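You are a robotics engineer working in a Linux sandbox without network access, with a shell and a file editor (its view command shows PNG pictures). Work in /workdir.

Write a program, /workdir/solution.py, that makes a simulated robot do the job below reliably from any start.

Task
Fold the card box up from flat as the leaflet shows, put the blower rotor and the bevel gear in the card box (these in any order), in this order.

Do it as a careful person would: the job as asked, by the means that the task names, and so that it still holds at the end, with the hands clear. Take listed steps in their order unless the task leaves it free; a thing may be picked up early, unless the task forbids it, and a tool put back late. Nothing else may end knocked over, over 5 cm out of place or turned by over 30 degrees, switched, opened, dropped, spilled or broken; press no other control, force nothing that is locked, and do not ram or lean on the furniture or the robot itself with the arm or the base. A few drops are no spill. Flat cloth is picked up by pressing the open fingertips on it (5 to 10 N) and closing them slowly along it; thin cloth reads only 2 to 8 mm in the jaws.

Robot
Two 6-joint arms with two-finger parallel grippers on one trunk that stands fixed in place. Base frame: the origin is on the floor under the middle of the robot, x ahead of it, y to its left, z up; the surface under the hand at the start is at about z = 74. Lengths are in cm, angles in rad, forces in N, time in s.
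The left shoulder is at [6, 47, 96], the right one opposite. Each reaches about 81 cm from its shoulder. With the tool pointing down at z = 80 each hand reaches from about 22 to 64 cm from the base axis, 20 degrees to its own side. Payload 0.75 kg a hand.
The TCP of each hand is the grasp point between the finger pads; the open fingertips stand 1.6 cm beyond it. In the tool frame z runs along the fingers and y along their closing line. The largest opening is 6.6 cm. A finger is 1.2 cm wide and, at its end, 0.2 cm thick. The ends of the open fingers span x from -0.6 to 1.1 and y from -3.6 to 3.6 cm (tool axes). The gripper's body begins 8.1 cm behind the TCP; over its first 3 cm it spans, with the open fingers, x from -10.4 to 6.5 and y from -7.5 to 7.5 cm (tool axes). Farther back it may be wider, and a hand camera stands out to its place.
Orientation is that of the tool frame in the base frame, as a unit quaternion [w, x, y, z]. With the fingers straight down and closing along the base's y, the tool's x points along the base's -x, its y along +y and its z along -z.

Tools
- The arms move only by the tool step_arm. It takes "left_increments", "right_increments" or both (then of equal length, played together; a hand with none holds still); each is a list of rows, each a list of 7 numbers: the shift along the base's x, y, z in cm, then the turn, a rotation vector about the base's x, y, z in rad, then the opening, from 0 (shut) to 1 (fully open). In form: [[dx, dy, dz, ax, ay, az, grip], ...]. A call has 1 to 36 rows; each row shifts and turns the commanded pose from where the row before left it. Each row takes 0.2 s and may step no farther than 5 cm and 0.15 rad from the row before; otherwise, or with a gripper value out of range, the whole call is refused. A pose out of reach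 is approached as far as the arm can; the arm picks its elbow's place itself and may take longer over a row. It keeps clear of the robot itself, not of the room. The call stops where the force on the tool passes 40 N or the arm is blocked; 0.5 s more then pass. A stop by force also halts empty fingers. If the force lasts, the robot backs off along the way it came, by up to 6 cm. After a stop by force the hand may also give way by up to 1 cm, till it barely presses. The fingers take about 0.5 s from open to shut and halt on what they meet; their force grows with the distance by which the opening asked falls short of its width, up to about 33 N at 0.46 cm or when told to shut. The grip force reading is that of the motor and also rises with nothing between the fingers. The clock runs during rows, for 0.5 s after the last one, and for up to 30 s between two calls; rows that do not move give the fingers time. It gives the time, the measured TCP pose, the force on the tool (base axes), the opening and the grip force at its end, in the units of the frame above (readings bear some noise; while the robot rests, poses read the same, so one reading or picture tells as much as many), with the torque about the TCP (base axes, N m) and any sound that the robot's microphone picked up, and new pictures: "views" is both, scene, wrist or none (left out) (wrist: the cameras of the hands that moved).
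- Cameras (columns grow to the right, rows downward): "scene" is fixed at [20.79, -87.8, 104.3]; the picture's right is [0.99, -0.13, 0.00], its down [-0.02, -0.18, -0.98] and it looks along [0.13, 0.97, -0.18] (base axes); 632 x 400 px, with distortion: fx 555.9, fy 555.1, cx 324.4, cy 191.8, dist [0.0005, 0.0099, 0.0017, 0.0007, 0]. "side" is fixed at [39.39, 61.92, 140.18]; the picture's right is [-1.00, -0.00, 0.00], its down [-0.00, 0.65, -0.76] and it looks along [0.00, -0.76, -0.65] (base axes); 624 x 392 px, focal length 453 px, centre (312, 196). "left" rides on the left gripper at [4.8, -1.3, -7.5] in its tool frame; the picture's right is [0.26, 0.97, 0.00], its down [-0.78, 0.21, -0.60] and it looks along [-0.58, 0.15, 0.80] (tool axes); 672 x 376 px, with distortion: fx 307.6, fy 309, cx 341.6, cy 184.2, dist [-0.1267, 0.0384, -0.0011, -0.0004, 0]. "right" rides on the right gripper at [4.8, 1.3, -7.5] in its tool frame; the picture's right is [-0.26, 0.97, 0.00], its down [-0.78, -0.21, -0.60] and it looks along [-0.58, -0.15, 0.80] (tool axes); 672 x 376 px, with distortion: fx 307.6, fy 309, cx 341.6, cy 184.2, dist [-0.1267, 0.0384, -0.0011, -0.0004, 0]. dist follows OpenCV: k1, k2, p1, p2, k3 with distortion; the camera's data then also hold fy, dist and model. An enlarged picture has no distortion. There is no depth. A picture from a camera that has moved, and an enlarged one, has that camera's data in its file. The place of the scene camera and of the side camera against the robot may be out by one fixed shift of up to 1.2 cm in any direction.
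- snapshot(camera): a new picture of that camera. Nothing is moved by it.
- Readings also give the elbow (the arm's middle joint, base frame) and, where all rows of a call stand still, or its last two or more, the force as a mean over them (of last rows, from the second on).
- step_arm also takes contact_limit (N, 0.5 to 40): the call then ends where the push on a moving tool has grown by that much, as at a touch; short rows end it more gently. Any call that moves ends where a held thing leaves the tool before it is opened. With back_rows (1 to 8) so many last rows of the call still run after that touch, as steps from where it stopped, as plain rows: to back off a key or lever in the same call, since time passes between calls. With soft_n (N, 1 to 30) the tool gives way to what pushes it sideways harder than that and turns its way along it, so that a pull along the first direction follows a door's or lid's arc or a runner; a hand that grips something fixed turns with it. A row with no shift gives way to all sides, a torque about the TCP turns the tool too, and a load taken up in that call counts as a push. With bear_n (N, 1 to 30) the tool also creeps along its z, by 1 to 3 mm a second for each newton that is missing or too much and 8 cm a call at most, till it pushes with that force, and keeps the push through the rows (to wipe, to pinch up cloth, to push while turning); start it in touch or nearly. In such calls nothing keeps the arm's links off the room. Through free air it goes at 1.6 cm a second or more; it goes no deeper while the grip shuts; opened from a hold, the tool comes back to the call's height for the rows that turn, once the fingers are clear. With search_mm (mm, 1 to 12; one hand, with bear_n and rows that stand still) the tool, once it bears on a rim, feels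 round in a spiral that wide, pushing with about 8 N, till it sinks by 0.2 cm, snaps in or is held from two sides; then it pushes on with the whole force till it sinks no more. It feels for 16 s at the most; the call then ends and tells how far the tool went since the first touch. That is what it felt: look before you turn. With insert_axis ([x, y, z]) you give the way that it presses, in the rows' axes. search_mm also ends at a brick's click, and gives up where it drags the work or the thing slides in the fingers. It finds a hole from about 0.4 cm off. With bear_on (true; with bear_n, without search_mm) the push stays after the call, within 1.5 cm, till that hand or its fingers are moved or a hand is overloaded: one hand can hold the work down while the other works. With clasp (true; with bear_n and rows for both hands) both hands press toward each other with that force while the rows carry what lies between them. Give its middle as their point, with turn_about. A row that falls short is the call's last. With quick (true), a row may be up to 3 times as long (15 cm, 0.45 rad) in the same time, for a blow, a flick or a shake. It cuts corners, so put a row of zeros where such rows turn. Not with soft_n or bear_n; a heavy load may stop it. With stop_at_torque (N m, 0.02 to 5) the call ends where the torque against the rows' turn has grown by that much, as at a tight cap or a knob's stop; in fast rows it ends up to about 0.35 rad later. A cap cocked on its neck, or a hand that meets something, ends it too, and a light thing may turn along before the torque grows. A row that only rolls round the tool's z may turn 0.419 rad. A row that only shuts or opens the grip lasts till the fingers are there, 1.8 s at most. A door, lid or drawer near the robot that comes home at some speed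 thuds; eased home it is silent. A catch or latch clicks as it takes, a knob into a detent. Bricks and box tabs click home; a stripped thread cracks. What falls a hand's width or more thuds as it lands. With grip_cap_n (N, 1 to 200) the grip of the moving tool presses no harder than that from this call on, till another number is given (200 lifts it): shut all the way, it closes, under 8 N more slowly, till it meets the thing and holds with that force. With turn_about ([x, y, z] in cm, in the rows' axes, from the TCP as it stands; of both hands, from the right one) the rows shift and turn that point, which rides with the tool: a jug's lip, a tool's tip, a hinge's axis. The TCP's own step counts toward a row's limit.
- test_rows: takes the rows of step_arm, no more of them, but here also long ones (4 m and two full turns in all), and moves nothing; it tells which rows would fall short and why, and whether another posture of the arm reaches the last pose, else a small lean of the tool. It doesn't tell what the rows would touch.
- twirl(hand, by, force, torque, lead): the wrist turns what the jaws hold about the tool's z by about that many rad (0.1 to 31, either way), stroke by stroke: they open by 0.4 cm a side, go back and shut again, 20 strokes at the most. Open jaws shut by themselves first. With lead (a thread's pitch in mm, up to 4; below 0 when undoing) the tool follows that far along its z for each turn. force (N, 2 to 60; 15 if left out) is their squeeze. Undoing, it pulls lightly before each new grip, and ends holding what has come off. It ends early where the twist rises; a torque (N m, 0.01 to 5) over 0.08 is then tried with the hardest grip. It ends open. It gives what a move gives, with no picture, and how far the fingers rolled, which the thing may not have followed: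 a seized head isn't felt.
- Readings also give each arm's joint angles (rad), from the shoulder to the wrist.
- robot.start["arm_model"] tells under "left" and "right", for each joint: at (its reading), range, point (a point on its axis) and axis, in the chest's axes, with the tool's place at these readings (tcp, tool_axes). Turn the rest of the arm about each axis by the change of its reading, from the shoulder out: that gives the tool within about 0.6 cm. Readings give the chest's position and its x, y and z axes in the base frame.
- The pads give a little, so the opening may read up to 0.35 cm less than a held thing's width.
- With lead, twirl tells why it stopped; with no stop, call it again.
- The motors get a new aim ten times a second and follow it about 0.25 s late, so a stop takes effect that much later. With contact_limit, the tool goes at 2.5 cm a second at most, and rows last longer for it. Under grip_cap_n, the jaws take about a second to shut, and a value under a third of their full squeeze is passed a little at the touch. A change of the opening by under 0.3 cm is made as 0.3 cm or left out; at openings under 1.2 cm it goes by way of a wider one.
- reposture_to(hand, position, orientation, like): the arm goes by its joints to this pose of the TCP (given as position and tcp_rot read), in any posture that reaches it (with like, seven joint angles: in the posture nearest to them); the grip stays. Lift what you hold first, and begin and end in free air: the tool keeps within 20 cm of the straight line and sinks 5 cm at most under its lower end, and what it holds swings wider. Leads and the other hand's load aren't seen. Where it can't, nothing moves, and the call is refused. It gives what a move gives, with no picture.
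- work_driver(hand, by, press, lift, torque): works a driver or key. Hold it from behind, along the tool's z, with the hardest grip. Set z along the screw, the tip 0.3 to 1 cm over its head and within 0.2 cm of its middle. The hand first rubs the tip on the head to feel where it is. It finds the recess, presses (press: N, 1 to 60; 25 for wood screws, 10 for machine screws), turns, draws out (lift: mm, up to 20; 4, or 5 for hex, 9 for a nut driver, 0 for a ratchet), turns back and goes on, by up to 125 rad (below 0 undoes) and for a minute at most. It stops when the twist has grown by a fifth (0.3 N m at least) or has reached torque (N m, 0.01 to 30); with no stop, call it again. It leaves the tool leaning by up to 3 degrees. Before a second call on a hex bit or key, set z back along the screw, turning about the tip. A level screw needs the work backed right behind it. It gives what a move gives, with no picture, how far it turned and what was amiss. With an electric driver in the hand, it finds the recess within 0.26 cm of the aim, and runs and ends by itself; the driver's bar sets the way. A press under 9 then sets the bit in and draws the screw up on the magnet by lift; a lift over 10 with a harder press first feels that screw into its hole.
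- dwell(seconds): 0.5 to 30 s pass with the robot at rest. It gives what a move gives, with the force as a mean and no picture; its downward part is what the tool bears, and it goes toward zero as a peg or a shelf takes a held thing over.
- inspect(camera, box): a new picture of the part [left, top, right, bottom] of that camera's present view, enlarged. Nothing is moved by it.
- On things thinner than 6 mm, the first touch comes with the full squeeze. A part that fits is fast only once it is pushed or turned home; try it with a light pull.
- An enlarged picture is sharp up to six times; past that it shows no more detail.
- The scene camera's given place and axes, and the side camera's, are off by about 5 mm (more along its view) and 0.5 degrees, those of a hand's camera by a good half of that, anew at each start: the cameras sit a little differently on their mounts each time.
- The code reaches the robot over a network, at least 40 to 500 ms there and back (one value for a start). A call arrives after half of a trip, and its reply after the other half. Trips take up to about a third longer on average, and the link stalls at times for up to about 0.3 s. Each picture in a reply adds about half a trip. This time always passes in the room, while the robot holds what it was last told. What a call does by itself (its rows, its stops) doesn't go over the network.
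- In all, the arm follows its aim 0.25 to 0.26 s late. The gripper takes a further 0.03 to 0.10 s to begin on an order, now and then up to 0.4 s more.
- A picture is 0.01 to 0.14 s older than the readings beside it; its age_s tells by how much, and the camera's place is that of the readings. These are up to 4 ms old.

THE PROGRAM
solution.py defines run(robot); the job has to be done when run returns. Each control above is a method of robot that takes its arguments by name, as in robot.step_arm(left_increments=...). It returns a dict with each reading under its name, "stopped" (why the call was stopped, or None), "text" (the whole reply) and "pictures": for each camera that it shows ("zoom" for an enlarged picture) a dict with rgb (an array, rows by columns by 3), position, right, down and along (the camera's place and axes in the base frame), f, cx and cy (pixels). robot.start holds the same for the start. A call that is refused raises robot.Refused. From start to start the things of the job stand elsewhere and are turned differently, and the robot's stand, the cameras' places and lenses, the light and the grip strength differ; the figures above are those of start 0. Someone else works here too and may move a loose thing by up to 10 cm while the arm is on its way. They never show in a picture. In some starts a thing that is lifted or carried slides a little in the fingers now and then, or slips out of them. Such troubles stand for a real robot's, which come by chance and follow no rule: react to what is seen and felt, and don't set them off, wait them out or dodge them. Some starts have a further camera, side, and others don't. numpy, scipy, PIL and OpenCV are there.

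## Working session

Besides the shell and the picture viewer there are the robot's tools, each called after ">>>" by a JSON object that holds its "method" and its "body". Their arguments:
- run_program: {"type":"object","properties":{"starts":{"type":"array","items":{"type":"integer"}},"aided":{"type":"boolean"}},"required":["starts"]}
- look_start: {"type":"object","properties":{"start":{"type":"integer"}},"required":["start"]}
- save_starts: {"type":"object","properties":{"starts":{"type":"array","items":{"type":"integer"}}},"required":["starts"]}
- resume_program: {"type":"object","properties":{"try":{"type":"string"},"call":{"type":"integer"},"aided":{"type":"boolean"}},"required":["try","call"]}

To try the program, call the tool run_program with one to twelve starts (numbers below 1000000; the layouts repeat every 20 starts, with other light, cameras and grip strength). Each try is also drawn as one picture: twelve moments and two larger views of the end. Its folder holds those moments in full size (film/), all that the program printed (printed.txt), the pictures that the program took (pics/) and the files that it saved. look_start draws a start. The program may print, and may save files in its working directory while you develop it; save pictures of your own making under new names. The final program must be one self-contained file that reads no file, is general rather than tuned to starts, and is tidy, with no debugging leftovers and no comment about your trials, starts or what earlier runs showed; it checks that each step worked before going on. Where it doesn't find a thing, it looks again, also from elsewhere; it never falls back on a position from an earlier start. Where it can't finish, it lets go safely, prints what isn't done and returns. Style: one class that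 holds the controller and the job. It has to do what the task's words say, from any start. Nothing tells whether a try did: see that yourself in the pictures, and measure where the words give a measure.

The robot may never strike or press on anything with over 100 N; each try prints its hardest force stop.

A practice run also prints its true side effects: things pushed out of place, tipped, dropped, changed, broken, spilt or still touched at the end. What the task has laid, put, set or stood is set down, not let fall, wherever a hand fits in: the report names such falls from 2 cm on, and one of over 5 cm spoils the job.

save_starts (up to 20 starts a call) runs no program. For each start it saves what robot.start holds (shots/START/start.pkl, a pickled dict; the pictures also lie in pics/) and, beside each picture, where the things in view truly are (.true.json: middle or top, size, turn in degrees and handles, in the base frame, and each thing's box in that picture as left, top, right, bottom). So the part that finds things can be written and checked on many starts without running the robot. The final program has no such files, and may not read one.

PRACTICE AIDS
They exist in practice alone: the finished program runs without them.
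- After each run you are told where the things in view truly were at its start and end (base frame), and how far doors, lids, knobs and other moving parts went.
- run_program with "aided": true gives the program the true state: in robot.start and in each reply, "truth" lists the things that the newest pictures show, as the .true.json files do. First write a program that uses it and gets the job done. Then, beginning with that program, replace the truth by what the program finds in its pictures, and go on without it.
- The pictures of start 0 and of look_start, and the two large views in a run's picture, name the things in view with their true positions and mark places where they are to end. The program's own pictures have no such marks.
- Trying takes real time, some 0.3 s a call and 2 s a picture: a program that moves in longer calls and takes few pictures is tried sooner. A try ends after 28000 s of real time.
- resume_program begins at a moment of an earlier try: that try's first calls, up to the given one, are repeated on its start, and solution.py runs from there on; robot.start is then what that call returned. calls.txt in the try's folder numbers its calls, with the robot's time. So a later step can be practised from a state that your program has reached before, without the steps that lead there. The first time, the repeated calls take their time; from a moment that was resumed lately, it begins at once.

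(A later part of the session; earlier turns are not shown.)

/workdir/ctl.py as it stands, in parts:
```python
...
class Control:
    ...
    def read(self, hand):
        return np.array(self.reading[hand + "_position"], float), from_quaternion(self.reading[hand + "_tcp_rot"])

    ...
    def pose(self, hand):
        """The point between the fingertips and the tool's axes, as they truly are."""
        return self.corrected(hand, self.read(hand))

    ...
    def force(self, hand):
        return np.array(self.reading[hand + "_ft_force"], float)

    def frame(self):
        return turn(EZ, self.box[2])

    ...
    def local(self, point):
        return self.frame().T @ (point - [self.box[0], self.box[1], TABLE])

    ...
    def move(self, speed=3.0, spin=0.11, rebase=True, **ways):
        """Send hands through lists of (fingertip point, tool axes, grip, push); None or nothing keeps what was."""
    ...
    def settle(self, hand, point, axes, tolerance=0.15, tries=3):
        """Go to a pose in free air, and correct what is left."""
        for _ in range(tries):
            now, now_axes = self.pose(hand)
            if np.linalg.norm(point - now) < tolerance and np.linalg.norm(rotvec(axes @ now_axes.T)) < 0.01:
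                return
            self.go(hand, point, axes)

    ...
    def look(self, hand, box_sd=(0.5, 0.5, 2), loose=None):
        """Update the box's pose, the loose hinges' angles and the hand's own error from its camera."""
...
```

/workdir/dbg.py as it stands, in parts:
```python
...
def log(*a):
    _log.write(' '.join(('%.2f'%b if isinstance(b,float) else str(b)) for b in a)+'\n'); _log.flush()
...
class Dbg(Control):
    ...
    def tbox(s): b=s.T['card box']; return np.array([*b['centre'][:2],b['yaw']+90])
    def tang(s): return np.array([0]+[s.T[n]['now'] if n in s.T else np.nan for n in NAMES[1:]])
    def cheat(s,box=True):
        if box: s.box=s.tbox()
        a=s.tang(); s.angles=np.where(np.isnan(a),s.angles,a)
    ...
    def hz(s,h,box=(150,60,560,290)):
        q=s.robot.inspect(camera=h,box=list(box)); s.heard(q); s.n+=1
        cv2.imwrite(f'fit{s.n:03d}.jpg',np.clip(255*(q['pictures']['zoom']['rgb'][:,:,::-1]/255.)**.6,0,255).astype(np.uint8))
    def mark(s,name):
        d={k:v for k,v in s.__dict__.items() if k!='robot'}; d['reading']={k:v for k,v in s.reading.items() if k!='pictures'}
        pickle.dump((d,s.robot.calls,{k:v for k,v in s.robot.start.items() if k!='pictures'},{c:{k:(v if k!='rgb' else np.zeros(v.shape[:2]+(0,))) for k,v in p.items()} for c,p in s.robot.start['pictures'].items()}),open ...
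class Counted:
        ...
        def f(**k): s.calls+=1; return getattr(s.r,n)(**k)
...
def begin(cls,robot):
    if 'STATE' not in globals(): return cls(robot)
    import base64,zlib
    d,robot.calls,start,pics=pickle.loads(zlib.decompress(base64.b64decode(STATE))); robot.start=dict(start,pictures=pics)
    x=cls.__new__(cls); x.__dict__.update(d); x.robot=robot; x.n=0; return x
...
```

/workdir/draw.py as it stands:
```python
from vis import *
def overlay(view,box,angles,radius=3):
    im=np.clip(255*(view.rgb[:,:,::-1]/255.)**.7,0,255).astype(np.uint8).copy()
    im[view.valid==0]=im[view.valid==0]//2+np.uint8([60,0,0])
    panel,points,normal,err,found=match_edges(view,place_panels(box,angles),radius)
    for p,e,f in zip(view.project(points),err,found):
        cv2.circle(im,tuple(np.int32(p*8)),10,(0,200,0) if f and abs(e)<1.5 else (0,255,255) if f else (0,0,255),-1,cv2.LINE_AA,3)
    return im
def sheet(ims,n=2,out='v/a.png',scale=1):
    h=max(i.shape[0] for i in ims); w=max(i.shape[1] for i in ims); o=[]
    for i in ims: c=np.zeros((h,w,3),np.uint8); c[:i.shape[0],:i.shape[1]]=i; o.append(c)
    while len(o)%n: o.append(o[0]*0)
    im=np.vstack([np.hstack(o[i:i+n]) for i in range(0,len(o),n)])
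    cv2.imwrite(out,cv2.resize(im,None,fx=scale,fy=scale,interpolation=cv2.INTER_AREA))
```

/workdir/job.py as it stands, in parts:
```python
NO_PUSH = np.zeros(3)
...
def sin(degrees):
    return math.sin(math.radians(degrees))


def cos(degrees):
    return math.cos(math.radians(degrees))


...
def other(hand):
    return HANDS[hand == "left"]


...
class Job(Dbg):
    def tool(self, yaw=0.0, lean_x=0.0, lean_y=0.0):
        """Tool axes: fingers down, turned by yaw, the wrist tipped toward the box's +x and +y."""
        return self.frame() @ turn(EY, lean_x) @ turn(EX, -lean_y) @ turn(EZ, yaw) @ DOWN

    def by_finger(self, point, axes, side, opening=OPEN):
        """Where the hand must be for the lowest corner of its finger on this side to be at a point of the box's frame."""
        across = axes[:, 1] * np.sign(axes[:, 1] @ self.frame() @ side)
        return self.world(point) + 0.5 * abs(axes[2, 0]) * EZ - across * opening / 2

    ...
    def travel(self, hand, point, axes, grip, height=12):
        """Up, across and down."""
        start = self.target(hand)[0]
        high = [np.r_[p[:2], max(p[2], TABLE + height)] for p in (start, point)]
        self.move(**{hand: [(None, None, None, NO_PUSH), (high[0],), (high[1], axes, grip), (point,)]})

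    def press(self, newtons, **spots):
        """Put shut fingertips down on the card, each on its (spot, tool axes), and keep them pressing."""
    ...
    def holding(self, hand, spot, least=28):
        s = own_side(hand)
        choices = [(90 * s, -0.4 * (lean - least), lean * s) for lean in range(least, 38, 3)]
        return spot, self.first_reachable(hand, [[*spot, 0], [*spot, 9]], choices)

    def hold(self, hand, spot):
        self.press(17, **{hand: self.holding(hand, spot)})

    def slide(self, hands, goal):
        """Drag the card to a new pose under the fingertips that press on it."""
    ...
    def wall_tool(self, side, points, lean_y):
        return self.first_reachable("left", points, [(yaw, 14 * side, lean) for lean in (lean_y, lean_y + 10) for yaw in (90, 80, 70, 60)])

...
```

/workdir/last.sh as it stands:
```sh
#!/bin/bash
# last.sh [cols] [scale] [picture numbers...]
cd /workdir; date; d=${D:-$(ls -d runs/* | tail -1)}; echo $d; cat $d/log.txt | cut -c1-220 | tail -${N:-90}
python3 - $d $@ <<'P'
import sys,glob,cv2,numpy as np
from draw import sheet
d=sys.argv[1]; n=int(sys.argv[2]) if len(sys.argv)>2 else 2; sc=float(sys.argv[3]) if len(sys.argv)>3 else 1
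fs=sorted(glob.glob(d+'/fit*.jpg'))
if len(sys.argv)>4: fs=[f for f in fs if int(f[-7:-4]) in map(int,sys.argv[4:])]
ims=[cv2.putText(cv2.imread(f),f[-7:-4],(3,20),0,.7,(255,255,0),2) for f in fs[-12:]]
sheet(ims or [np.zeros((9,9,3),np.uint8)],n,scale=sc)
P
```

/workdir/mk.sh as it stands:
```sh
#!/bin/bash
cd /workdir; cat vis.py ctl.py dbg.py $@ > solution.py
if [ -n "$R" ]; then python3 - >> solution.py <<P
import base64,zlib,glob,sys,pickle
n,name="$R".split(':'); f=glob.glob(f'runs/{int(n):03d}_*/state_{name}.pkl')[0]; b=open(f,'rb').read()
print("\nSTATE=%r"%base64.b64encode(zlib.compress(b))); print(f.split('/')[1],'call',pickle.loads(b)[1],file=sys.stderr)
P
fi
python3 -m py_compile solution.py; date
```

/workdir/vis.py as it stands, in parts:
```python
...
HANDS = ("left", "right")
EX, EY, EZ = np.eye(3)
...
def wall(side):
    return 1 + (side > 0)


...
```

```bash
cd /workdir && ./last.sh 3 0.7
```

```text
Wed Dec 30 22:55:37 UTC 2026
runs/041_start10
axes left (90, -0.0, 10)
axes right (-90, -0.0, -28)
press t12 l [-0.17  8.14  0.24] lean 0.3 10.0 F [ 2. -0. 17.] op 0.0/25 |  box[35.1 14.2  0. ] t0
press t12 r [ -0.02 -14.07   0.44] lean 0.4 -27.7 F [-2. -6. 15.] op 0.0/26 |  box[35.1 14.2  0. ] t0
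slid [31.78 16.96  1.97] t15 l [-0.17  8.5   0.3 ] lean 0.7 9.9 F [ 3. -5.  3.] op 0.0/24 |  box[32.4 16.6  0. ] t0
slid [31.78 16.96  1.97] t15 r [ -0.05 -14.49   0.5 ] lean -0.9 -27.9 F [4. 8. 4.] op 0.0/26 |  box[32.4 16.6  0. ] t0
 look1 l 1.00 153 box [32.09 16.8  -0.97] d [-0.04  0.02  0.04] w [-2.8  0.4  2.8] 
axes right (-90, -0.0, -28)
press t24 r [-1.65 -9.34  0.49] lean 1.2 -28.2 F [-1. -1. 18.] op 0.0/26 |  box[32.3 16.4  0. ] t0
axes left (90, 14, 6)
 look2 l 0.80 149 box [32.39 16.9  -0.55] d [-0.09 -0.    0.1 ] w [-2.2 -0.2  2.8] 
up t35 l [ 5.53 -7.64  4.97] lean 17.5 4.9 F [ 8. -6. -3.] op 6.6/0 | B2 box[31.7 16.5  2. ] t0
 look3 l 0.79 160 box [31.95 17.01  1.63] d [-0.01 -0.02  0.24] w [-2.3 -0.1  2.5] B2
scooped t36 l [10.61 -7.35  8.  ] lean 15.3 6.3 F [-7.  6. -1.] op 6.6/0 | B2 box[31.7 16.5  2. ] t0
axes left (90, 14, 6)
 look4 l 0.85 101 box [32.05 16.96  1.41] d [-0.03 -0.01  0.05] w [-2.1 -0.2  2.5] B2
up t46 l [ 7.75 -5.92  5.01] lean 15.8 6.1 F [13. -4. -2.] op 6.6/0 | B42 box[31.3 16.7  5. ] t0
 look5 l 0.62 133 box [31.57 17.24  3.67] d [ 0.06 -0.06  0.16] w [-2.3 -0.1  2.2] B16
scooped t47 l [10.64 -7.32  8.1 ] lean 15.6 6.4 F [-6.  5. -0.] op 6.6/0 | B16 box[31.3 16.7  5. ] t0
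MARK a call 26
axes left (90, 14, 12)
 look6 l 0.59 49 box [31.48 17.13  3.26] d [ 0.08 -0.04  0.12] w [-2.3 -0.2  2.3] B15
30.17 t55 l [ 8.61 -2.07  2.88] lean 14.1 12.2 F [ 8. -4. -5.] op 6.6/0 | B28 box[31.3 16.7  5. ] t0
     miss [ 0.35 -0.05  0.04] [-0.36  0.01 -0.03]
52.54 t56 l [ 7.15 -1.7   4.56] lean 14.2 12.1 F [ 9. -4. -6.] op 6.6/0 | B47 box[31.  16.8  6. ] t0
     miss [ 0.49  0.32 -0.1 ] [-0.37  0.05 -0.02]
74.90 t58 l [ 4.98 -1.7   5.9 ] lean 14.3 12.1 F [ 9. -2. -3.] op 6.6/0 | B70 box[30.9 16.8  6. ] t0
     miss [0.49 0.33 0.17] [-0.38  0.05 -0.02]
97.27 t59 l [ 3.05 -1.72  6.33] lean 15.0 12.2 F [ 9. -2.  1.] op 6.6/0 | B91 box[30.9 16.8  6. ] t0
     miss [0.07 0.31 0.4 ] [-0.38  0.05 -0.02]
119.63 t60 l [ 0.81 -1.89  5.8 ] lean 15.2 12.1 F [ 7. -2.  2.] op 6.6/0 | B116 box[30.9 16.8  6. ] t0
     miss [-0.35  0.14  0.41] [-0.37  0.05 -0.02]
142.00 t62 l [-0.57 -2.    4.6 ] lean 14.8 11.7 F [ 3.  1. 10.] op 6.6/0 | B136 rb-2 lb-2 box[30.9 16.8  6. ] t0
     miss [-0.25  0.02  0.42] [-0.37  0.05 -0.03]
78.00 t64 l [ 4.54 -2.04  5.98] lean 14.5 11.9 F [-6.  4.  1.] op 6.6/0 | B75 rb-1 lb-1 box[30.9 16.8  6. ] t0
     miss [-0.07 -0.01  0.17] [-0.38  0.05 -0.03]
 look8 l 0.86 131 box [31.16 17.19  4.77] d [ 0.14 -0.05  0.12] w [-2.2 -0.1  2.1] B70
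swept t66 l [ 7.36 -2.38 10.13] lean 14.5 11.7 F [-0.  1. -4.] op 6.6/0 | B72 rb-1 lb-1 box[30.9 16.8  6. ] t0
MARK b call 41
axes left (90, -0.0, 10)
press t71 l [-0.18  8.1   0.37] lean 0.2 9.9 F [ 2.  1. 13.] op 0.0/26 | B72 rb-1 lb-1 box[30.9 16.8  6. ] t0
slid [40.19 17.04  1.8 ] t75 l [-0.2   8.48  0.37] lean -0.4 9.7 F [-1.  0.  6.] op 0.0/26 | B71 rb-1 lb-1 box[39.2 16.7  6. ] t0
slid [40.19 17.04  1.8 ] t75 r [-1.98 -9.73  0.47] lean 0.3 -26.3 F [ 0.  2. 22.] op 0.0/26 | B71 rb-1 lb-1 box[39.2 16.7  6. ] t0
slid [38.56 16.59 -0.46] t78 l [-0.28  8.46  0.39] lean -0.5 9.9 F [ 6. -3.  1.] op 0.0/26 | B71 rb-1 lb-1 box[37.3 15.9  4. ] t0
slid [38.56 16.59 -0.46] t78 r [ -2.51 -10.39   0.51] lean 0.6 -26.8 F [ 5.  6. 14.] op 0.0/26 | B71 rb-1 lb-1 box[37.3 15.9  4. ] t0
slid [40.19 17.25  0.42] t81 l [-0.12  8.74  0.38] lean -0.8 9.7 F [-3.  1.  8.] op 0.0/25 | B70 rb-1 lb-1 box[39.4 16.9  6. ] t0
slid [40.19 17.25  0.42] t81 r [ -2.02 -10.03   0.34] lean 0.4 -26.8 F [ 6. 10. 16.] op 0.0/26 | B70 rb-1 lb-1 box[39.4 16.9  6. ] t0
 look9 l 0.99 132 box [39.62 16.96  4.5 ] d [ 0.16 -0.04 -0.  ] w [-2.7  0.1  1.9] B70
axes right (-90, -0.0, -28)
press t91 r [ 1.33 -9.87  0.46] lean 0.7 -27.9 F [-8. -8. 21.] op 0.0/26 | B70 rb-1 lb-1 box[39.3 16.5  6. ] t0
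axes left (90, -14, 6)
 look10 l 0.96 81 box [39.84 16.74  4.73] d [ 0.12 -0.   -0.  ] w [-2.5  0.3  2. ] B70
up t101 l [-5.93 -5.84  5.23] lean -15.0 6.2 F [-1. -0. -3.] op 6.6/0 | B70 rb-1 lb-1 Ro1 box[39.5 16.5  5. ] t0
 look11 l 1.00 104 box [40.12 16.66  4.11] d [ 0.07  0.01 -0.01] w [-2.6  0.7  2.2] F-1 B70
scooped t103 l [-11.47  -6.47   6.98] lean -13.7 6.3 F [ 3. -5. -3.] op 6.6/0 | B70 rb-1 lb-1 Ro1 box[39.5 16.5  5. ] t0
axes left (90, -14, 6)
 look12 l 0.94 78 box [39.96 16.7   4.15] d [ 0.1   0.01 -0.01] w [-2.6  0.6  2.1] F-1 B70
up t113 l [-6.06 -5.97  5.44] lean -15.2 6.2 F [-1.  2. -4.] op 6.6/0 | B70 rb-1 lb-1 Ro1 box[39.6 16.6  5. ] t0
 look13 l 0.99 104 box [40.12 16.69  3.85] d [0.07 0.01 0.  ] w [-2.7  0.9  2.2] B70
scooped t114 l [-10.84  -6.66   7.14] lean -13.5 6.3 F [ 2. -5. -2.] op 6.6/0 | B70 rb-1 lb-1 Ro1 box[39.6 16.6  5. ] t0
axes left (90, -14, 6)
 look14 l 0.99 78 box [40.08 16.75  3.66] d [ 0.08 -0.   -0.02] w [-2.6  0.8  2.2] B70
up t123 l [-6.14 -6.23  5.26] lean -15.3 6.5 F [-1.  1. -3.] op 6.6/0 | B70 rb-1 lb-1 Ro0 box[39.7 16.6  5. ] t0
 look15 l 0.99 101 box [40.18 16.69  3.68] d [ 0.06  0.01 -0.02] w [-2.4  1.   2.2] B70
scooped t125 l [-11.35  -6.68   6.84] lean -13.8 6.4 F [ 2. -3. -3.] op 6.6/0 | B70 rb-1 lb-1 Ro0 box[39.7 16.6  5. ] t0
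axes left (90, -14, 6)
 look16 l 0.97 73 box [40.08 16.74  3.56] d [ 0.08 -0.   -0.04] w [-2.4  0.9  2.2] B70
up t136 l [-6.27 -5.96  5.39] lean -15.6 6.6 F [-1.  1. -4.] op 6.6/0 | B70 rb-1 lb-1 Ro0 box[39.7 16.6  4. ] t0
 look17 l 0.99 102 box [40.17 16.72  3.48] d [0.06 0.   0.01] w [-2.5  1.1  2.3] F1 B70
scooped t138 l [-11.35  -6.64   6.84] lean -14.1 6.4 F [ 2. -5. -3.] op 6.6/0 | B70 rb-1 lb-1 Ro0 box[39.7 16.6  4. ] t0
axes left (90, -14, 6)
 look18 l 0.97 78 box [40.13 16.81  3.34] d [ 0.07 -0.01 -0.02] w [-2.5  0.9  2.3] F1 B70
up t149 l [-6.17 -6.11  5.54] lean -15.4 6.3 F [-1.  1. -4.] op 6.6/0 | B70 rb-1 lb-1 Ro0 box[39.8 16.7  4. ] t0
 look19 l 0.99 101 box [40.21 16.78  3.09] d [ 0.05 -0.01  0.02] w [-2.6  1.1  2.3] F1 B70
scooped t150 l [-11.    -6.63   6.97] lean -13.8 6.6 F [ 3. -5. -2.] op 6.6/0 | B70 rb-1 lb-1 Ro0 box[39.8 16.7  4. ] t0
Traceback (most recent call last):
  File "solution.py", line 552, in run
    try: run_(Counted(robot))
         ~~~~^^^^^^^^^^^^^^^^
  File "solution.py", line 754, in run_
    x.open_wall(-1); x.mark('c')
    ~~~~~~~~~~~^^^^
  File "solution.py", line 684, in open_wall
    raise Trouble("a long wall would not come up")
<run_path>.Trouble: a long wall would not come up
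```

```bash
cd /workdir && cat > e19.py <<'P'
def run_(robot):
    self=x=begin(Job,robot); W=x.world; hand='left'
    x.press(10,left=x.holding('left',(0,8),10))
    x.slide(HANDS,np.array([39.5,17,0.]))
    x.travel('left',W([-6,0,12]),x.tool(80,0,10),1); x.look('left',(1.5,1.5,4))
    x.hold('right',(1.2,-9.2)); x.mark('b2')
    for side,mode in ((-1,'fine'),(-1,'drag'),(-1,'drag')):
        out=side*EX; hinge=(6.65*side,-6.5); length=6.25
        axes = self.wall_tool(side, [[10.2 * side, -6.5, 1], [11 * side, -6.5, 7]], 6)
        def at(radius, height): return self.by_finger([*hinge, height] + out * radius, axes, out)
        def S(t): 
            d=x.frame().T@(x.pose(hand)[0]-at(0,0)); log(t,'r %.2f z %.2f'%(d@out,d[2]),(x.frame().T@x.force(hand)).round(),x.force('right').round(),x.local(x.pose('right')[0]),'wall %.1f'%x.tang()[wall(side)],x.tbox())
        self.travel(hand, at(length + 0.5, 3.5), axes, 1, 5)
        self.look(hand, (0.7, 0.7, 2))
        inward, holder = -self.frame() @ out, other(hand); down = self.push[holder] * EZ
        self.settle(hand, at(length + 0.45, 0.6), axes)
        self.move(rebase=False, **{hand: [(at(length + 0.45, 0), axes), (None, None, None, -7 * EZ)]}); S('down'); x.hz(hand,(380,100,600,230))
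        z0=(x.pose(hand)[0]-at(0,0))[2]; r0=length
        if mode=='drag':
            r0=(x.pose(hand)[0]-at(0,0))@-inward
            for n in (6,9,12): x.move(rebase=False,right=[(None,None,None,down-n*inward)]); S('drag')
            x.hz(hand,(380,100,600,230))
        way=[(at(r0,z0),None,None,6*inward-n*EZ) for n in (7,5.5,4,2.5,1,0)]+[(at(r0-length+length*cos(a),z0+length*sin(a)),None,None,6*inward) for a in (1.5,4,8,13,19)]
        for w in way: x.move(rebase=False,left=[w],right=[(None,None,None,down-(3 if mode=='fine' else 5)*inward)]); S('')
        self.move(rebase=False, **{hand: [(at(length + .3, 2), None, None, NO_PUSH), (at(length + 1.5, 3),)], holder: [(None, None, None, down)]})
        self.aim[hand] = self.read(hand)
P
R=41:b ./mk.sh job.py e19.py
```

```text
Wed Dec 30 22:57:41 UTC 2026041_start10 call 41
```

>>> {"method": "resume_program", "body": {"try": "041_start10", "call": 41, "aided": true}}

```text
start 10: the program ran to its end; ended at 156 s after 75 calls; force stops 2, the hardest at 46 N; side effects: om box is still touched; picture: runs/042_start10/film.png
truly, at the start (base frame, cm): card box middle [35.0, 14.2, 74.1], turned -90.0 degrees; blower rotor middle [31.6, -16.5, 75.7], turned -112.0 degrees; card box inside top [35.4, 14.2, 74.3], turned -90.0 degrees; bevel gear middle [39.0, -19.6, 75.6], turned -112.0 degrees; card box left back ear middle [44.8, 27.6, 74.1], turned to 0.0 degrees (shut 90.0, open 0.0); card box left outer wall middle [35.1, 28.2, 74.1], turned to 0.0 degrees (shut 90.0, open 0.0); card box left wall top middle [35.1, 31.7, 74.1], turned to 0.0 degrees (shut 90.0, open 0.0); card box back wall middle [44.9, 14.2, 74.1], turned to 0.0 degrees (shut 90.0, open 0.0); card box left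 inner wall middle [35.1, 35.1, 74.1], turned to 0.0 degrees (shut 90.0, open 0.0); card box right inner wall middle [35.0, -6.7, 74.1], turned to 0.0 degrees (shut 90.0, open 0.0); order tray middle [35.3, -18.0, 74.6], turned -112.0 degrees; card box right wall top middle [35.0, -3.3, 74.1], turned to 0.0 degrees (shut 90.0, open 0.0); card box right outer wall middle [35.0, 0.2, 74.1], turned to 0.0 degrees (shut 90.0, open 0.0); card box left front ear middle [25.4, 27.7, 74.1], turned to 0.0 degrees (shut 90.0, open 0.0); card box right front ear middle [25.3, 0.7, 74.1], turned to 0.0 degrees (shut 90.0, open 0.0); card box right back ear middle [44.7, 0.7, 74.1], turned to 0.0 degrees (shut 90.0, open 0.0)
truly, at the end (base frame, cm): card box middle [40.3, 16.2, 74.2], turned -90.0 degrees; blower rotor middle [31.6, -16.5, 75.7], turned -112.0 degrees; card box inside top [40.7, 16.2, 74.3], turned -90.0 degrees; bevel gear middle [39.0, -19.6, 75.6], turned -112.0 degrees; card box right outer wall middle [40.3, 2.2, 74.2], turned to 0.0 degrees (shut 90.0, open 0.0); card box right wall top middle [40.3, -1.3, 74.2], turned to 0.2 degrees (shut 90.0, open 0.0); card box front wall middle [30.5, 16.2, 74.2], turned to 0.7 degrees (shut 90.0, open 0.0); card box right front ear middle [30.7, 2.7, 74.2], turned to 0.1 degrees (shut 90.0, open 0.0); card box right back ear middle [48.1, 2.7, 77.0], turned to -0.9 degrees (shut 90.0, open 0.0); card box right inner wall middle [40.4, -4.7, 74.2], turned to -0.0 degrees (shut 90.0, open 0.0); card box back wall middle [48.0, 16.2, 77.1], turned to 70.3 degrees (shut 90.0, open 0.0); card box left front ear middle [30.6, 29.7, 74.2], turned to 0.0 degrees (shut 90.0, open 0.0); card box left outer wall middle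 [40.3, 30.2, 74.2], turned to -0.0 degrees (shut 90.0, open 0.0); order tray middle [35.3, -18.0, 74.6], turned -112.0 degrees; card box left back ear middle [48.0, 29.7, 77.0], turned to -0.9 degrees (shut 90.0, open 0.0); card box left wall top middle [40.3, 33.7, 74.2], turned to 0.0 degrees (shut 90.0, open 0.0)
truly, parts that move: card box left back ear turns from 90 (shut) to 0 (open) degrees: 0 at the start, -3.9 to 0 on the way, -0.9 at the end; card box left outer wall turns from 90 (shut) to 0 (open) degrees: 0 at the start, 0 to 0 on the way, -0 at the end; card box left wall top turns from 90 (shut) to 0 (open) degrees: 0 at the start, 0 to 0 on the way, 0 at the end; card box back wall turns from 90 (shut) to 0 (open) degrees: 0 at the start, 0 to 137 on the way, 70.3 at the end; card box left inner wall turns from 90 (shut) to 0 (open) degrees: 0 at the start, 0 to 0 on the way, 0 at the end; card box right inner wall turns from 90 (shut) to 0 (open) degrees: 0 at the start, 0 to 0 on the way, -0 at the end; card box right wall top turns from 90 (shut) to 0 (open) degrees: 0 at the start, 0 to 0.2 on the way, 0.2 at the end; card box right outer wall turns from 90 (shut) to 0 (open) degrees: 0 at the start, 0 to 0.1 on the way, 0 at the end
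```

```bash
cd /workdir && N=60 ./last.sh 3 0.7
```

```text
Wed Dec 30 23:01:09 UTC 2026
runs/042_start10
 look1 l 0.99 132 box [39.72 17.14  5.03] d [ 0.16 -0.05 -0.02] w [-2.5  0.2  1.9] B70
axes right (-90, -0.0, -28)
press t91 r [ 1.38 -9.89  0.44] lean 1.1 -27.7 F [-10.  -9.  24.] op 0.0/26 | B70 rb-1 lb-1 box[39.5 16.6  6. ] t0
MARK b2 call 54
axes left (90, -14, 6)
 look2 l 0.95 81 box [39.96 16.93  5.04] d [ 0.11 -0.01  0.  ] w [-2.5  0.3  2. ] B70
down r 6.67 z 0.01 [-1.  4.  7.] [ -6. -10.  24.] [ 1.17 -9.64  0.44] wall 0.1 [39.5 16.7  6. ]
 r 6.46 z 0.01 [-11.   4.   8.] [-2. -7. 21.] [ 1.16 -9.61  0.42] wall 0.1 [39.5 16.7  6. ]
 r 6.20 z 0.02 [-9.  5.  6.] [-2. -7. 22.] [ 1.16 -9.6   0.43] wall 0.0 [39.5 16.7  6. ]
 r 6.20 z 0.01 [-11.   7.   6.] [-2. -6. 22.] [ 1.16 -9.6   0.43] wall 0.0 [39.5 16.7  6. ]
 r 6.20 z 0.01 [-11.   7.   4.] [-3. -7. 22.] [ 1.16 -9.6   0.42] wall 0.0 [39.5 16.7  6. ]
 r 6.18 z 0.01 [-11.   5.   5.] [-1. -6. 22.] [ 1.16 -9.61  0.42] wall 0.0 [39.5 16.7  6. ]
 r 6.19 z 0.01 [-11.   5.   3.] [-2. -7. 23.] [ 1.16 -9.6   0.42] wall 0.0 [39.5 16.7  6. ]
 r 6.18 z 0.02 [-10.   2.  -4.] [ 0. -6. 22.] [ 1.17 -9.6   0.43] wall 0.2 [39.5 16.7  6. ]
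 r 6.19 z 0.30 [-9. -0. -4.] [-1. -5. 21.] [ 1.17 -9.6   0.43] wall 2.8 [39.5 16.7  6. ]
 r 6.15 z 0.63 [-10.   2.  -6.] [ 0. -4. 22.] [ 1.18 -9.61  0.43] wall 5.6 [39.5 16.7  6. ]
 r 6.09 z 1.10 [-9.  1. -6.] [-0. -6. 23.] [ 1.18 -9.61  0.43] wall 10.0 [39.5 16.7  6. ]
 r 4.19 z 2.48 [-0.  1. -2.] [-1. -5. 24.] [ 1.18 -9.6   0.43] wall 0.0 [39.6 16.7  6. ]
axes left (90, -14, 6)
 look4 l 0.97 78 box [40.04 16.91  4.76] d [ 0.1  -0.   -0.02] w [-2.4  0.2  2.1] B70
down r 6.89 z -0.06 [ 3. -3. 10.] [-3. -6. 25.] [ 1.18 -9.55  0.43] wall 0.0 [39.6 16.7  6. ]
drag r 6.88 z -0.07 [ 2. -3. 10.] [ -8. -15.  28.] [ 1.33 -9.32  0.4 ] wall 0.0 [39.6 16.9  6. ]
  # ['right hand out of reach, approached as far as the arm can: row 1 (row 1: joint 2 at its end (1 is at the shoulder); short by 1.4 cm and 0.035 rad)']
drag r 6.88 z -0.06 [ 3. -3. 10.] [ -8. -16.  28.] [ 1.33 -9.31  0.4 ] wall 0.0 [39.6 16.9  6. ]
  # ['right hand out of reach, approached as far as the arm can: row 1 (row 1: joint 2 at its end (1 is at the shoulder); short by 0.8 cm and 0.017 rad)']
drag r 6.88 z -0.06 [ 2. -3. 11.] [ 4. -2. 30.] [ 1.34 -9.29  0.39] wall 0.0 [39.6 16.9  6. ]
  # ['right hand out of reach, approached as far as the arm can: row 3 (row 3: joint 2 at its end (1 is at the shoulder); short by 1.7 cm and 0.035 rad)']
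 r 6.85 z -0.02 [-6. -3. 12.] [19. 14. 33.] [ 1.34 -9.31  0.38] wall 0.0 [39.6 16.9  6. ]
  # ['right hand out of reach, approached as far as the arm can: row 2 (row 2: joint 2 at its end (1 is at the shoulder); short by 1.6 cm and 0.035 rad)', 'stopped in row 2 (right hand): the force on the tool passed its 
 r 6.91 z -0.02 [-2.  3.  5.] [-3. -4.  0.] [ 1.15 -9.28  0.56] wall 0.0 [39.8 17.   7. ]
 r 6.11 z -0.00 [-4. -3.  2.] [ 2.  0. 16.] [-0.39 -9.69  0.38] wall -0.0 [39.7 16.7  6. ]
 r 6.11 z 0.00 [-5. -1. -0.] [-1. -6. 22.] [-0.66 -9.68  0.37] wall 0.0 [39.7 16.7  6. ]
 r 6.09 z 0.01 [-6. -1. -1.] [ -4. -10.  23.] [-0.51 -9.65  0.35] wall 0.0 [39.7 16.7  6. ]
 r 6.09 z 0.01 [-6.  2. -1.] [ -3. -10.  24.] [-0.57 -9.63  0.35] wall 0.0 [39.7 16.7  6. ]
 r 6.09 z 0.02 [-5. -0. -3.] [ -4. -10.  24.] [-0.62 -9.6   0.35] wall 0.1 [39.8 16.8  5. ]
 r 6.04 z 0.13 [-4. -1. -4.] [ -3. -11.  24.] [-0.68 -9.56  0.32] wall 0.9 [39.8 16.8  5. ]
 r 6.01 z 0.49 [-5. -1. -6.] [-4. -9. 23.] [-0.68 -9.55  0.32] wall 4.2 [39.8 16.8  5. ]
 r 5.96 z 0.85 [-7.  3. -6.] [-3. -9. 24.] [-0.69 -9.55  0.31] wall 7.9 [39.9 16.8  5. ]
 r 4.29 z 2.26 [-0.  1. -3.] [-1. -9. 24.] [-0.68 -9.54  0.32] wall 0.0 [39.9 16.8  5. ]
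axes left (90, -14, 6)
 look7 l 0.99 78 box [40.31 17.04  3.89] d [ 0.05 -0.03 -0.06] w [-2.5  0.2  2.3] B70
down r 6.73 z -0.07 [-1.  1. 13.] [-1.  0. 20.] [-0.05 -9.72  0.42] wall 0.0 [39.9 16.8  5. ]
drag r 6.72 z -0.07 [-1.  1. 12.] [-4. -9. 23.] [ 0.05 -9.64  0.36] wall 0.0 [39.9 16.8  5. ]
  # ['right hand out of reach, approached as far as the arm can: row 1 (row 1: joint 2 at its end (1 is at the shoulder); short by 0.7 cm and 0.017 rad)']
drag r 6.72 z -0.06 [-2.  2. 12.] [ -4. -11.  24.] [ 0.05 -9.62  0.35] wall 0.0 [39.9 16.8  5. ]
  # ['right hand out of reach, approached as far as the arm can: row 1 (row 1: joint 2 at its end (1 is at the shoulder); short by 0.8 cm and 0.017 rad)']
drag r 6.72 z -0.06 [-2.  2. 13.] [ 2. -5. 27.] [-0.02 -9.61  0.34] wall 0.0 [39.9 16.8  5. ]
  # ['right hand out of reach, approached as far as the arm can: row 3 (row 3: joint 2 at its end (1 is at the shoulder); short by 1.6 cm and 0.035 rad)']
 r 6.69 z -0.06 [-11.   5.  14.] [10.  3. 37.] [-1.08 -9.64  0.27] wall 0.0 [39.9 16.8  5. ]
  # ['right hand out of reach, approached as far as the arm can: row 2 (row 2: joint 2 at its end (1 is at the shoulder); short by 1.7 cm and 0.035 rad)', 'stopped in row 2 (right hand): the force on the tool passed its 
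 r 6.75 z -0.06 [-1.  2.  2.] [-4. -6.  1.] [-1.31 -9.69  0.41] wall 0.0 [39.9 16.8  5. ]
 r 6.35 z -0.04 [-7.  4.  5.] [10.  8. 13.] [ -1.95 -10.25   0.39] wall 0.0 [40.3 16.4  1. ]
 r 6.30 z -0.05 [-9.  6.  3.] [ 4. -1. 18.] [ -1.96 -10.28   0.34] wall 0.0 [40.3 16.3  1. ]
 r 6.27 z -0.05 [-9.  7.  4.] [ 1. -4. 18.] [ -1.97 -10.26   0.34] wall -0.0 [40.3 16.3  1. ]
 r 6.27 z -0.04 [-8.  4.  2.] [ 6.  2. 19.] [ -1.97 -10.26   0.33] wall 0.1 [40.4 16.3  0. ]
 r 6.26 z -0.03 [-5.  0. -4.] [ 6.  2. 19.] [ -1.97 -10.27   0.34] wall 0.3 [40.4 16.3  0. ]
 r 6.29 z 0.10 [-7.  0. -5.] [ 6.  2. 19.] [ -1.97 -10.27   0.34] wall 1.4 [40.4 16.3  0. ]
 r 5.09 z 1.09 [-1.  1. -2.] [ 7.  1. 19.] [ -1.99 -10.26   0.33] wall 0.7 [40.4 16.3  0. ]
 r 4.66 z 1.60 [-1.  2. -4.] [ 7.  2. 19.] [ -1.98 -10.26   0.33] wall 0.7 [40.4 16.3  0. ]
 r 4.44 z 2.23 [-1.  1. -3.] [ 7.  1. 19.] [ -1.98 -10.26   0.33] wall 0.7 [40.4 16.3  0. ]
```

```bash
cd /workdir && cat > e20.py <<'P'
def trial(x,side,N,lx,ly,yaw=90,stop=10.5,roll=0):
    self=x; hand='left'
    out=side*EX; hinge=(6.65*side,-6.5); length=6.25
    axes=x.tool(yaw,lx*side,ly)
    def at(radius, height, A=None): return self.by_finger([*hinge, height] + out * radius, axes if A is None else A, out)
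    def rz():
        d=x.frame().T@(x.pose(hand)[0]-at(0,0)); return d@out,d[2]
    self.travel(hand, at(length + 0.5, 3.5), axes, 1, 5)
    self.look(hand, (0.7, 0.7, 2))
    inward, holder = -self.frame() @ out, other(hand); down = self.push[holder] * EZ
    self.settle(hand, at(length + 0.45, 0.6), axes)
    self.move(rebase=False, **{hand: [(at(length + 0.45, 0), axes), (None, None, None, -7 * EZ)]})
    z0=rz()[1]
    x.move(rebase=False,left=[(at(length,z0),None,None,max(N,6)*inward-n*EZ) for n in (7,5.5,4,2.5)]+[(None,None,None,N*inward-1*EZ)],right=[(None,None,None,down-N/2*inward)])
    r0=rz()[0]; tr=[]; best=0
    for a in range(2,40,2):
        x.move(rebase=False,left=[(at(r0-length+length*cos(a),z0+length*sin(a)),None,None,N*inward)])
        w=x.tang()[wall(side)]; r,z=rz(); tr.append('%.1f(%.2f,%.2f)'%(w,r-r0+length-length*cos(w),z-z0-length*sin(w)))
        if w>stop or w<best-.5 or z-z0-length*sin(w)>.5: break
        best=w
    log('TRIAL N',N,'lean',lx,ly,'r0 %.2f z0 %.2f'%(r0,z0),' '.join(tr))
    self.move(rebase=False, **{hand: [(at(length + .3, 2), None, None, NO_PUSH), (at(length + 1.5, 3),)], holder: [(None, None, None, down)]})
    self.aim[hand] = self.read(hand)
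def run_(robot):
    self=x=begin(Job,robot); x.cheat(); W=x.world; hand='left'
    x.travel('left',W([-6,0,12]),x.tool(80,0,10),1); x.look('left',(1.5,1.5,4))
    x.hold('right',(1.2,-9.2)); x.mark('h')
    for N,lx,ly in ((3,14,6),(3,4,6),(3,8,0),(3,24,6),(1.5,14,6),(6,4,6),(6,24,6),(6,14,6),(6,14,0),(10,14,6),(10,4,6)):
        trial(x,-1,N,lx,ly,80)
P
./mk.sh job.py e20.py
```

```text
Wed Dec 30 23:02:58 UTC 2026
```

>>> {"method": "run_program", "body": {"starts": [6], "aided": true}}

```text
start 6: the program ran to its end; ended at 198 s after 199 calls; force stops 0; side effects: om box right side is still touched; picture: runs/043_start6/film.png
truly, at the start (base frame, cm): card box middle [42.0, 9.5, 74.1], turned -93.0 degrees; blower rotor middle [34.2, -25.7, 75.7], turned -148.0 degrees; card box inside top [42.4, 9.5, 74.3], turned -93.0 degrees; bevel gear middle [38.4, -32.5, 75.6], turned -148.0 degrees; card box front wall middle [32.2, 10.1, 74.1], turned to 0.0 degrees (shut 90.0, open 0.0); card box right inner wall middle [40.8, -11.4, 74.1], turned to 0.0 degrees (shut 90.0, open 0.0); order tray middle [36.3, -29.1, 74.6], turned -148.0 degrees; card box right front ear middle [31.5, -3.4, 74.1], turned to 0.0 degrees (shut 90.0, open 0.0); card box right wall top middle [41.0, -7.9, 74.1], turned to 0.0 degrees (shut 90.0, open 0.0); card box right outer wall middle [41.2, -4.5, 74.1], turned to 0.0 degrees (shut 90.0, open 0.0); card box back wall middle [51.8, 9.0, 74.1], turned to 0.0 degrees (shut 90.0, open 0.0); card box left front ear middle [33.1, 23.5, 74.1], turned to 0.0 degrees (shut 90.0, open 0.0); card box left outer wall middle [42.8, 23.5, 74.1], turned to 0.0 degrees (shut 90.0, open 0.0); card box right back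 ear middle [50.9, -4.5, 74.1], turned to 0.0 degrees (shut 90.0, open 0.0); card box left wall top middle [43.0, 27.0, 74.1], turned to 0.0 degrees (shut 90.0, open 0.0); card box left back ear middle [52.4, 22.4, 74.1], turned to 0.0 degrees (shut 90.0, open 0.0)
truly, at the end (base frame, cm): card box middle [43.8, 9.3, 74.5], turned -96.0 degrees; blower rotor middle [34.2, -25.7, 75.7], turned -148.0 degrees; card box inside top [44.2, 9.2, 74.6], turned -96.0 degrees; bevel gear middle [38.4, -32.5, 75.6], turned -148.0 degrees; card box right outer wall middle [42.4, -4.7, 74.1], turned to 1.8 degrees (shut 90.0, open 0.0); card box right wall top middle [42.0, -8.1, 74.1], turned to 0.0 degrees (shut 90.0, open 0.0); card box front wall middle [34.1, 10.3, 74.5], turned to -0.1 degrees (shut 90.0, open 0.0); card box right back ear middle [52.1, -5.1, 74.2], turned to 1.7 degrees (shut 90.0, open 0.0); card box right front ear middle [32.8, -3.2, 74.2], turned to 1.8 degrees (shut 90.0, open 0.0); card box right inner wall middle [41.7, -11.6, 74.2], turned to -0.0 degrees (shut 90.0, open 0.0); card box back wall middle [53.6, 8.2, 74.5], turned to 0.0 degrees (shut 90.0, open 0.0); card box left front ear middle [35.6, 23.6, 74.9], turned to 0.0 degrees (shut 90.0, open 0.0); card box left outer wall middle [45.3, 23.2, 74.9], turned to -0.0 degrees (shut 90.0, open 0.0); card box left wall top middle [45.6, 26.6, 75.0], turned to -0.0 degrees (shut 90.0, open 0.0); card box left back ear middle [54.8, 21.7, 75.0], turned to 1.4 degrees (shut 90.0, open 0.0); order tray middle [36.3, -29.1, 74.6], turned -148.0 degrees
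truly, parts that move: card box front wall turns from 90 (shut) to 0 (open) degrees: 0 at the start, -0.1 to 11.9 on the way, -0.1 at the end; card box right inner wall turns from 90 (shut) to 0 (open) degrees: 0 at the start, 0 to 0 on the way, -0 at the end; card box right front ear turns from 90 (shut) to 0 (open) degrees: 0 at the start, 0 to 3.2 on the way, 1.8 at the end; card box right wall top turns from 90 (shut) to 0 (open) degrees: 0 at the start, 0 to 0 on the way, 0 at the end; card box right outer wall turns from 90 (shut) to 0 (open) degrees: 0 at the start, 0 to 4.1 on the way, 1.8 at the end; card box back wall turns from 90 (shut) to 0 (open) degrees: 0 at the start, 0 to 0 on the way, 0 at the end; card box left front ear turns from 90 (shut) to 0 (open) degrees: 0 at the start, -0.1 to 0.1 on the way, 0 at the end; card box left outer wall turns from 90 (shut) to 0 (open) degrees: 0 at the start, -0.2 to 0.3 on the way, -0 at the end
```

```bash
cd /workdir && grep -v look runs/043*/log.txt | cut -c1-260
```

```text
axes right (-90, -0.0, -28)
press t12 r [ 0.87 -9.59 -0.19] lean 1.2 -27.1 F [ -9. -11.  26.] op 0.0/21 |  box[41.9  9.5 -3. ] t0
MARK h call 5
TRIAL N 3 lean 14 6 r0 6.12 z0 0.12 0.2(-0.01,0.04) 0.8(-0.01,0.03) 1.4(-0.02,0.04) 2.3(-0.02,0.01) 3.7(-0.04,0.00) 4.7(-0.05,0.05) 5.9(-0.08,0.12) 6.9(-0.08,0.20) 7.7(-0.08,0.26) 8.7(-0.10,0.33) 0.0(-1.85,2.42)
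TRIAL N 3 lean 4 6 r0 6.23 z0 0.04 0.1(-0.01,0.07) 0.5(-0.02,0.07) 1.4(-0.03,0.05) 2.2(-0.05,0.07) 3.6(-0.04,0.04) 4.8(-0.04,0.13) 5.5(-0.03,0.16) 7.1(-0.08,0.19) 8.1(-0.10,0.30) -0.0(-1.61,2.14)
TRIAL N 3 lean 8 0 r0 6.25 z0 -0.01 0.0(-0.01,0.04) 0.5(-0.02,0.05) 1.7(-0.01,0.05) 3.3(-0.02,0.06) 4.9(-0.01,0.12) 5.4(-0.02,0.13) 6.9(-0.03,0.21) 0.1(-1.45,1.81)
TRIAL N 3 lean 24 6 r0 6.27 z0 0.10 0.1(-0.01,0.05) 0.6(0.01,0.03) 1.9(-0.00,0.03) 2.8(-0.00,0.03) 4.2(-0.00,0.06) 5.6(-0.02,0.17) 7.1(-0.03,0.19) 3.3(-0.13,0.79)
TRIAL N 1.50 lean 14 6 r0 6.28 z0 0.17 0.0(-0.01,0.06) 0.5(-0.02,0.04) 1.7(-0.01,0.06) 3.2(-0.02,0.05) 4.4(-0.02,0.17) 5.5(-0.03,0.20) 0.4(-0.71,1.40)
TRIAL N 6 lean 4 6 r0 6.13 z0 0.19 0.4(-0.01,0.01) 0.7(-0.02,-0.01) 0.9(-0.03,-0.01) 1.4(-0.02,0.01) 2.2(-0.01,-0.00) 4.2(-0.02,0.06) 5.7(-0.01,0.14) 7.1(-0.04,0.17) 8.4(-0.02,0.20) 9.6(-0.04,0.27) 10.9(-0.04,0.33)
TRIAL N 6 lean 24 6 r0 6.22 z0 0.16 0.0(-0.02,0.04) 0.1(-0.02,0.04) 0.5(-0.05,0.06) 2.6(-0.02,0.04) 4.0(-0.05,0.04) 5.8(-0.03,0.06) 7.1(-0.07,0.15) 8.7(-0.06,0.18) 9.3(-0.10,0.27) 11.2(-0.11,0.32)
TRIAL N 6 lean 14 6 r0 6.25 z0 0.21 0.0(-0.02,0.02) 0.1(-0.03,0.03) 0.2(-0.01,0.04) 0.4(-0.01,0.04) 1.9(-0.02,0.05) 3.9(-0.05,0.02) 4.9(-0.01,0.14) 5.9(-0.05,0.16) 6.5(-0.03,0.15) 7.6(-0.05,0.20) 9.1(-0.04,0.29) 10.1(-0.06,0.33) 11.7(-0.05,0.38)
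TRIAL N 6 lean 14 0 r0 6.13 z0 0.14 0.3(0.00,0.02) 0.7(-0.00,0.02) 1.0(-0.00,0.01) 2.6(-0.01,0.02) 4.8(-0.01,0.03) 5.5(-0.03,0.08) 7.0(-0.03,0.13) 8.5(-0.04,0.16) 9.9(-0.04,0.21) 10.7(-0.07,0.24)
TRIAL N 10 lean 14 6 r0 6.23 z0 0.20 -0.0(-0.02,0.01) 0.1(-0.05,0.03) 0.3(-0.04,0.03) 0.8(-0.04,0.03) 1.6(-0.08,0.02) 2.1(-0.08,0.01) 4.2(-0.10,0.02) 5.2(-0.14,0.04) 7.1(-0.14,0.05) 7.9(-0.15,0.07) 9.3(-0.21,0.11) 11.0(-0.17,0.14)
TRIAL N 10 lean 4 6 r0 6.30 z0 0.17 0.0(-0.15,0.05) 0.0(-0.19,0.07) 1.1(-0.21,0.06) 1.8(-0.22,0.07) 1.9(-0.24,0.09) 2.2(-0.24,0.08) 2.6(-0.26,0.08) 5.0(-0.27,0.07) 6.3(-0.31,0.09) 7.5(-0.32,0.09) 9.2(-0.32,0.19) 10.3(-0.33,0.22) 11.9(-0.33,0.24)
```

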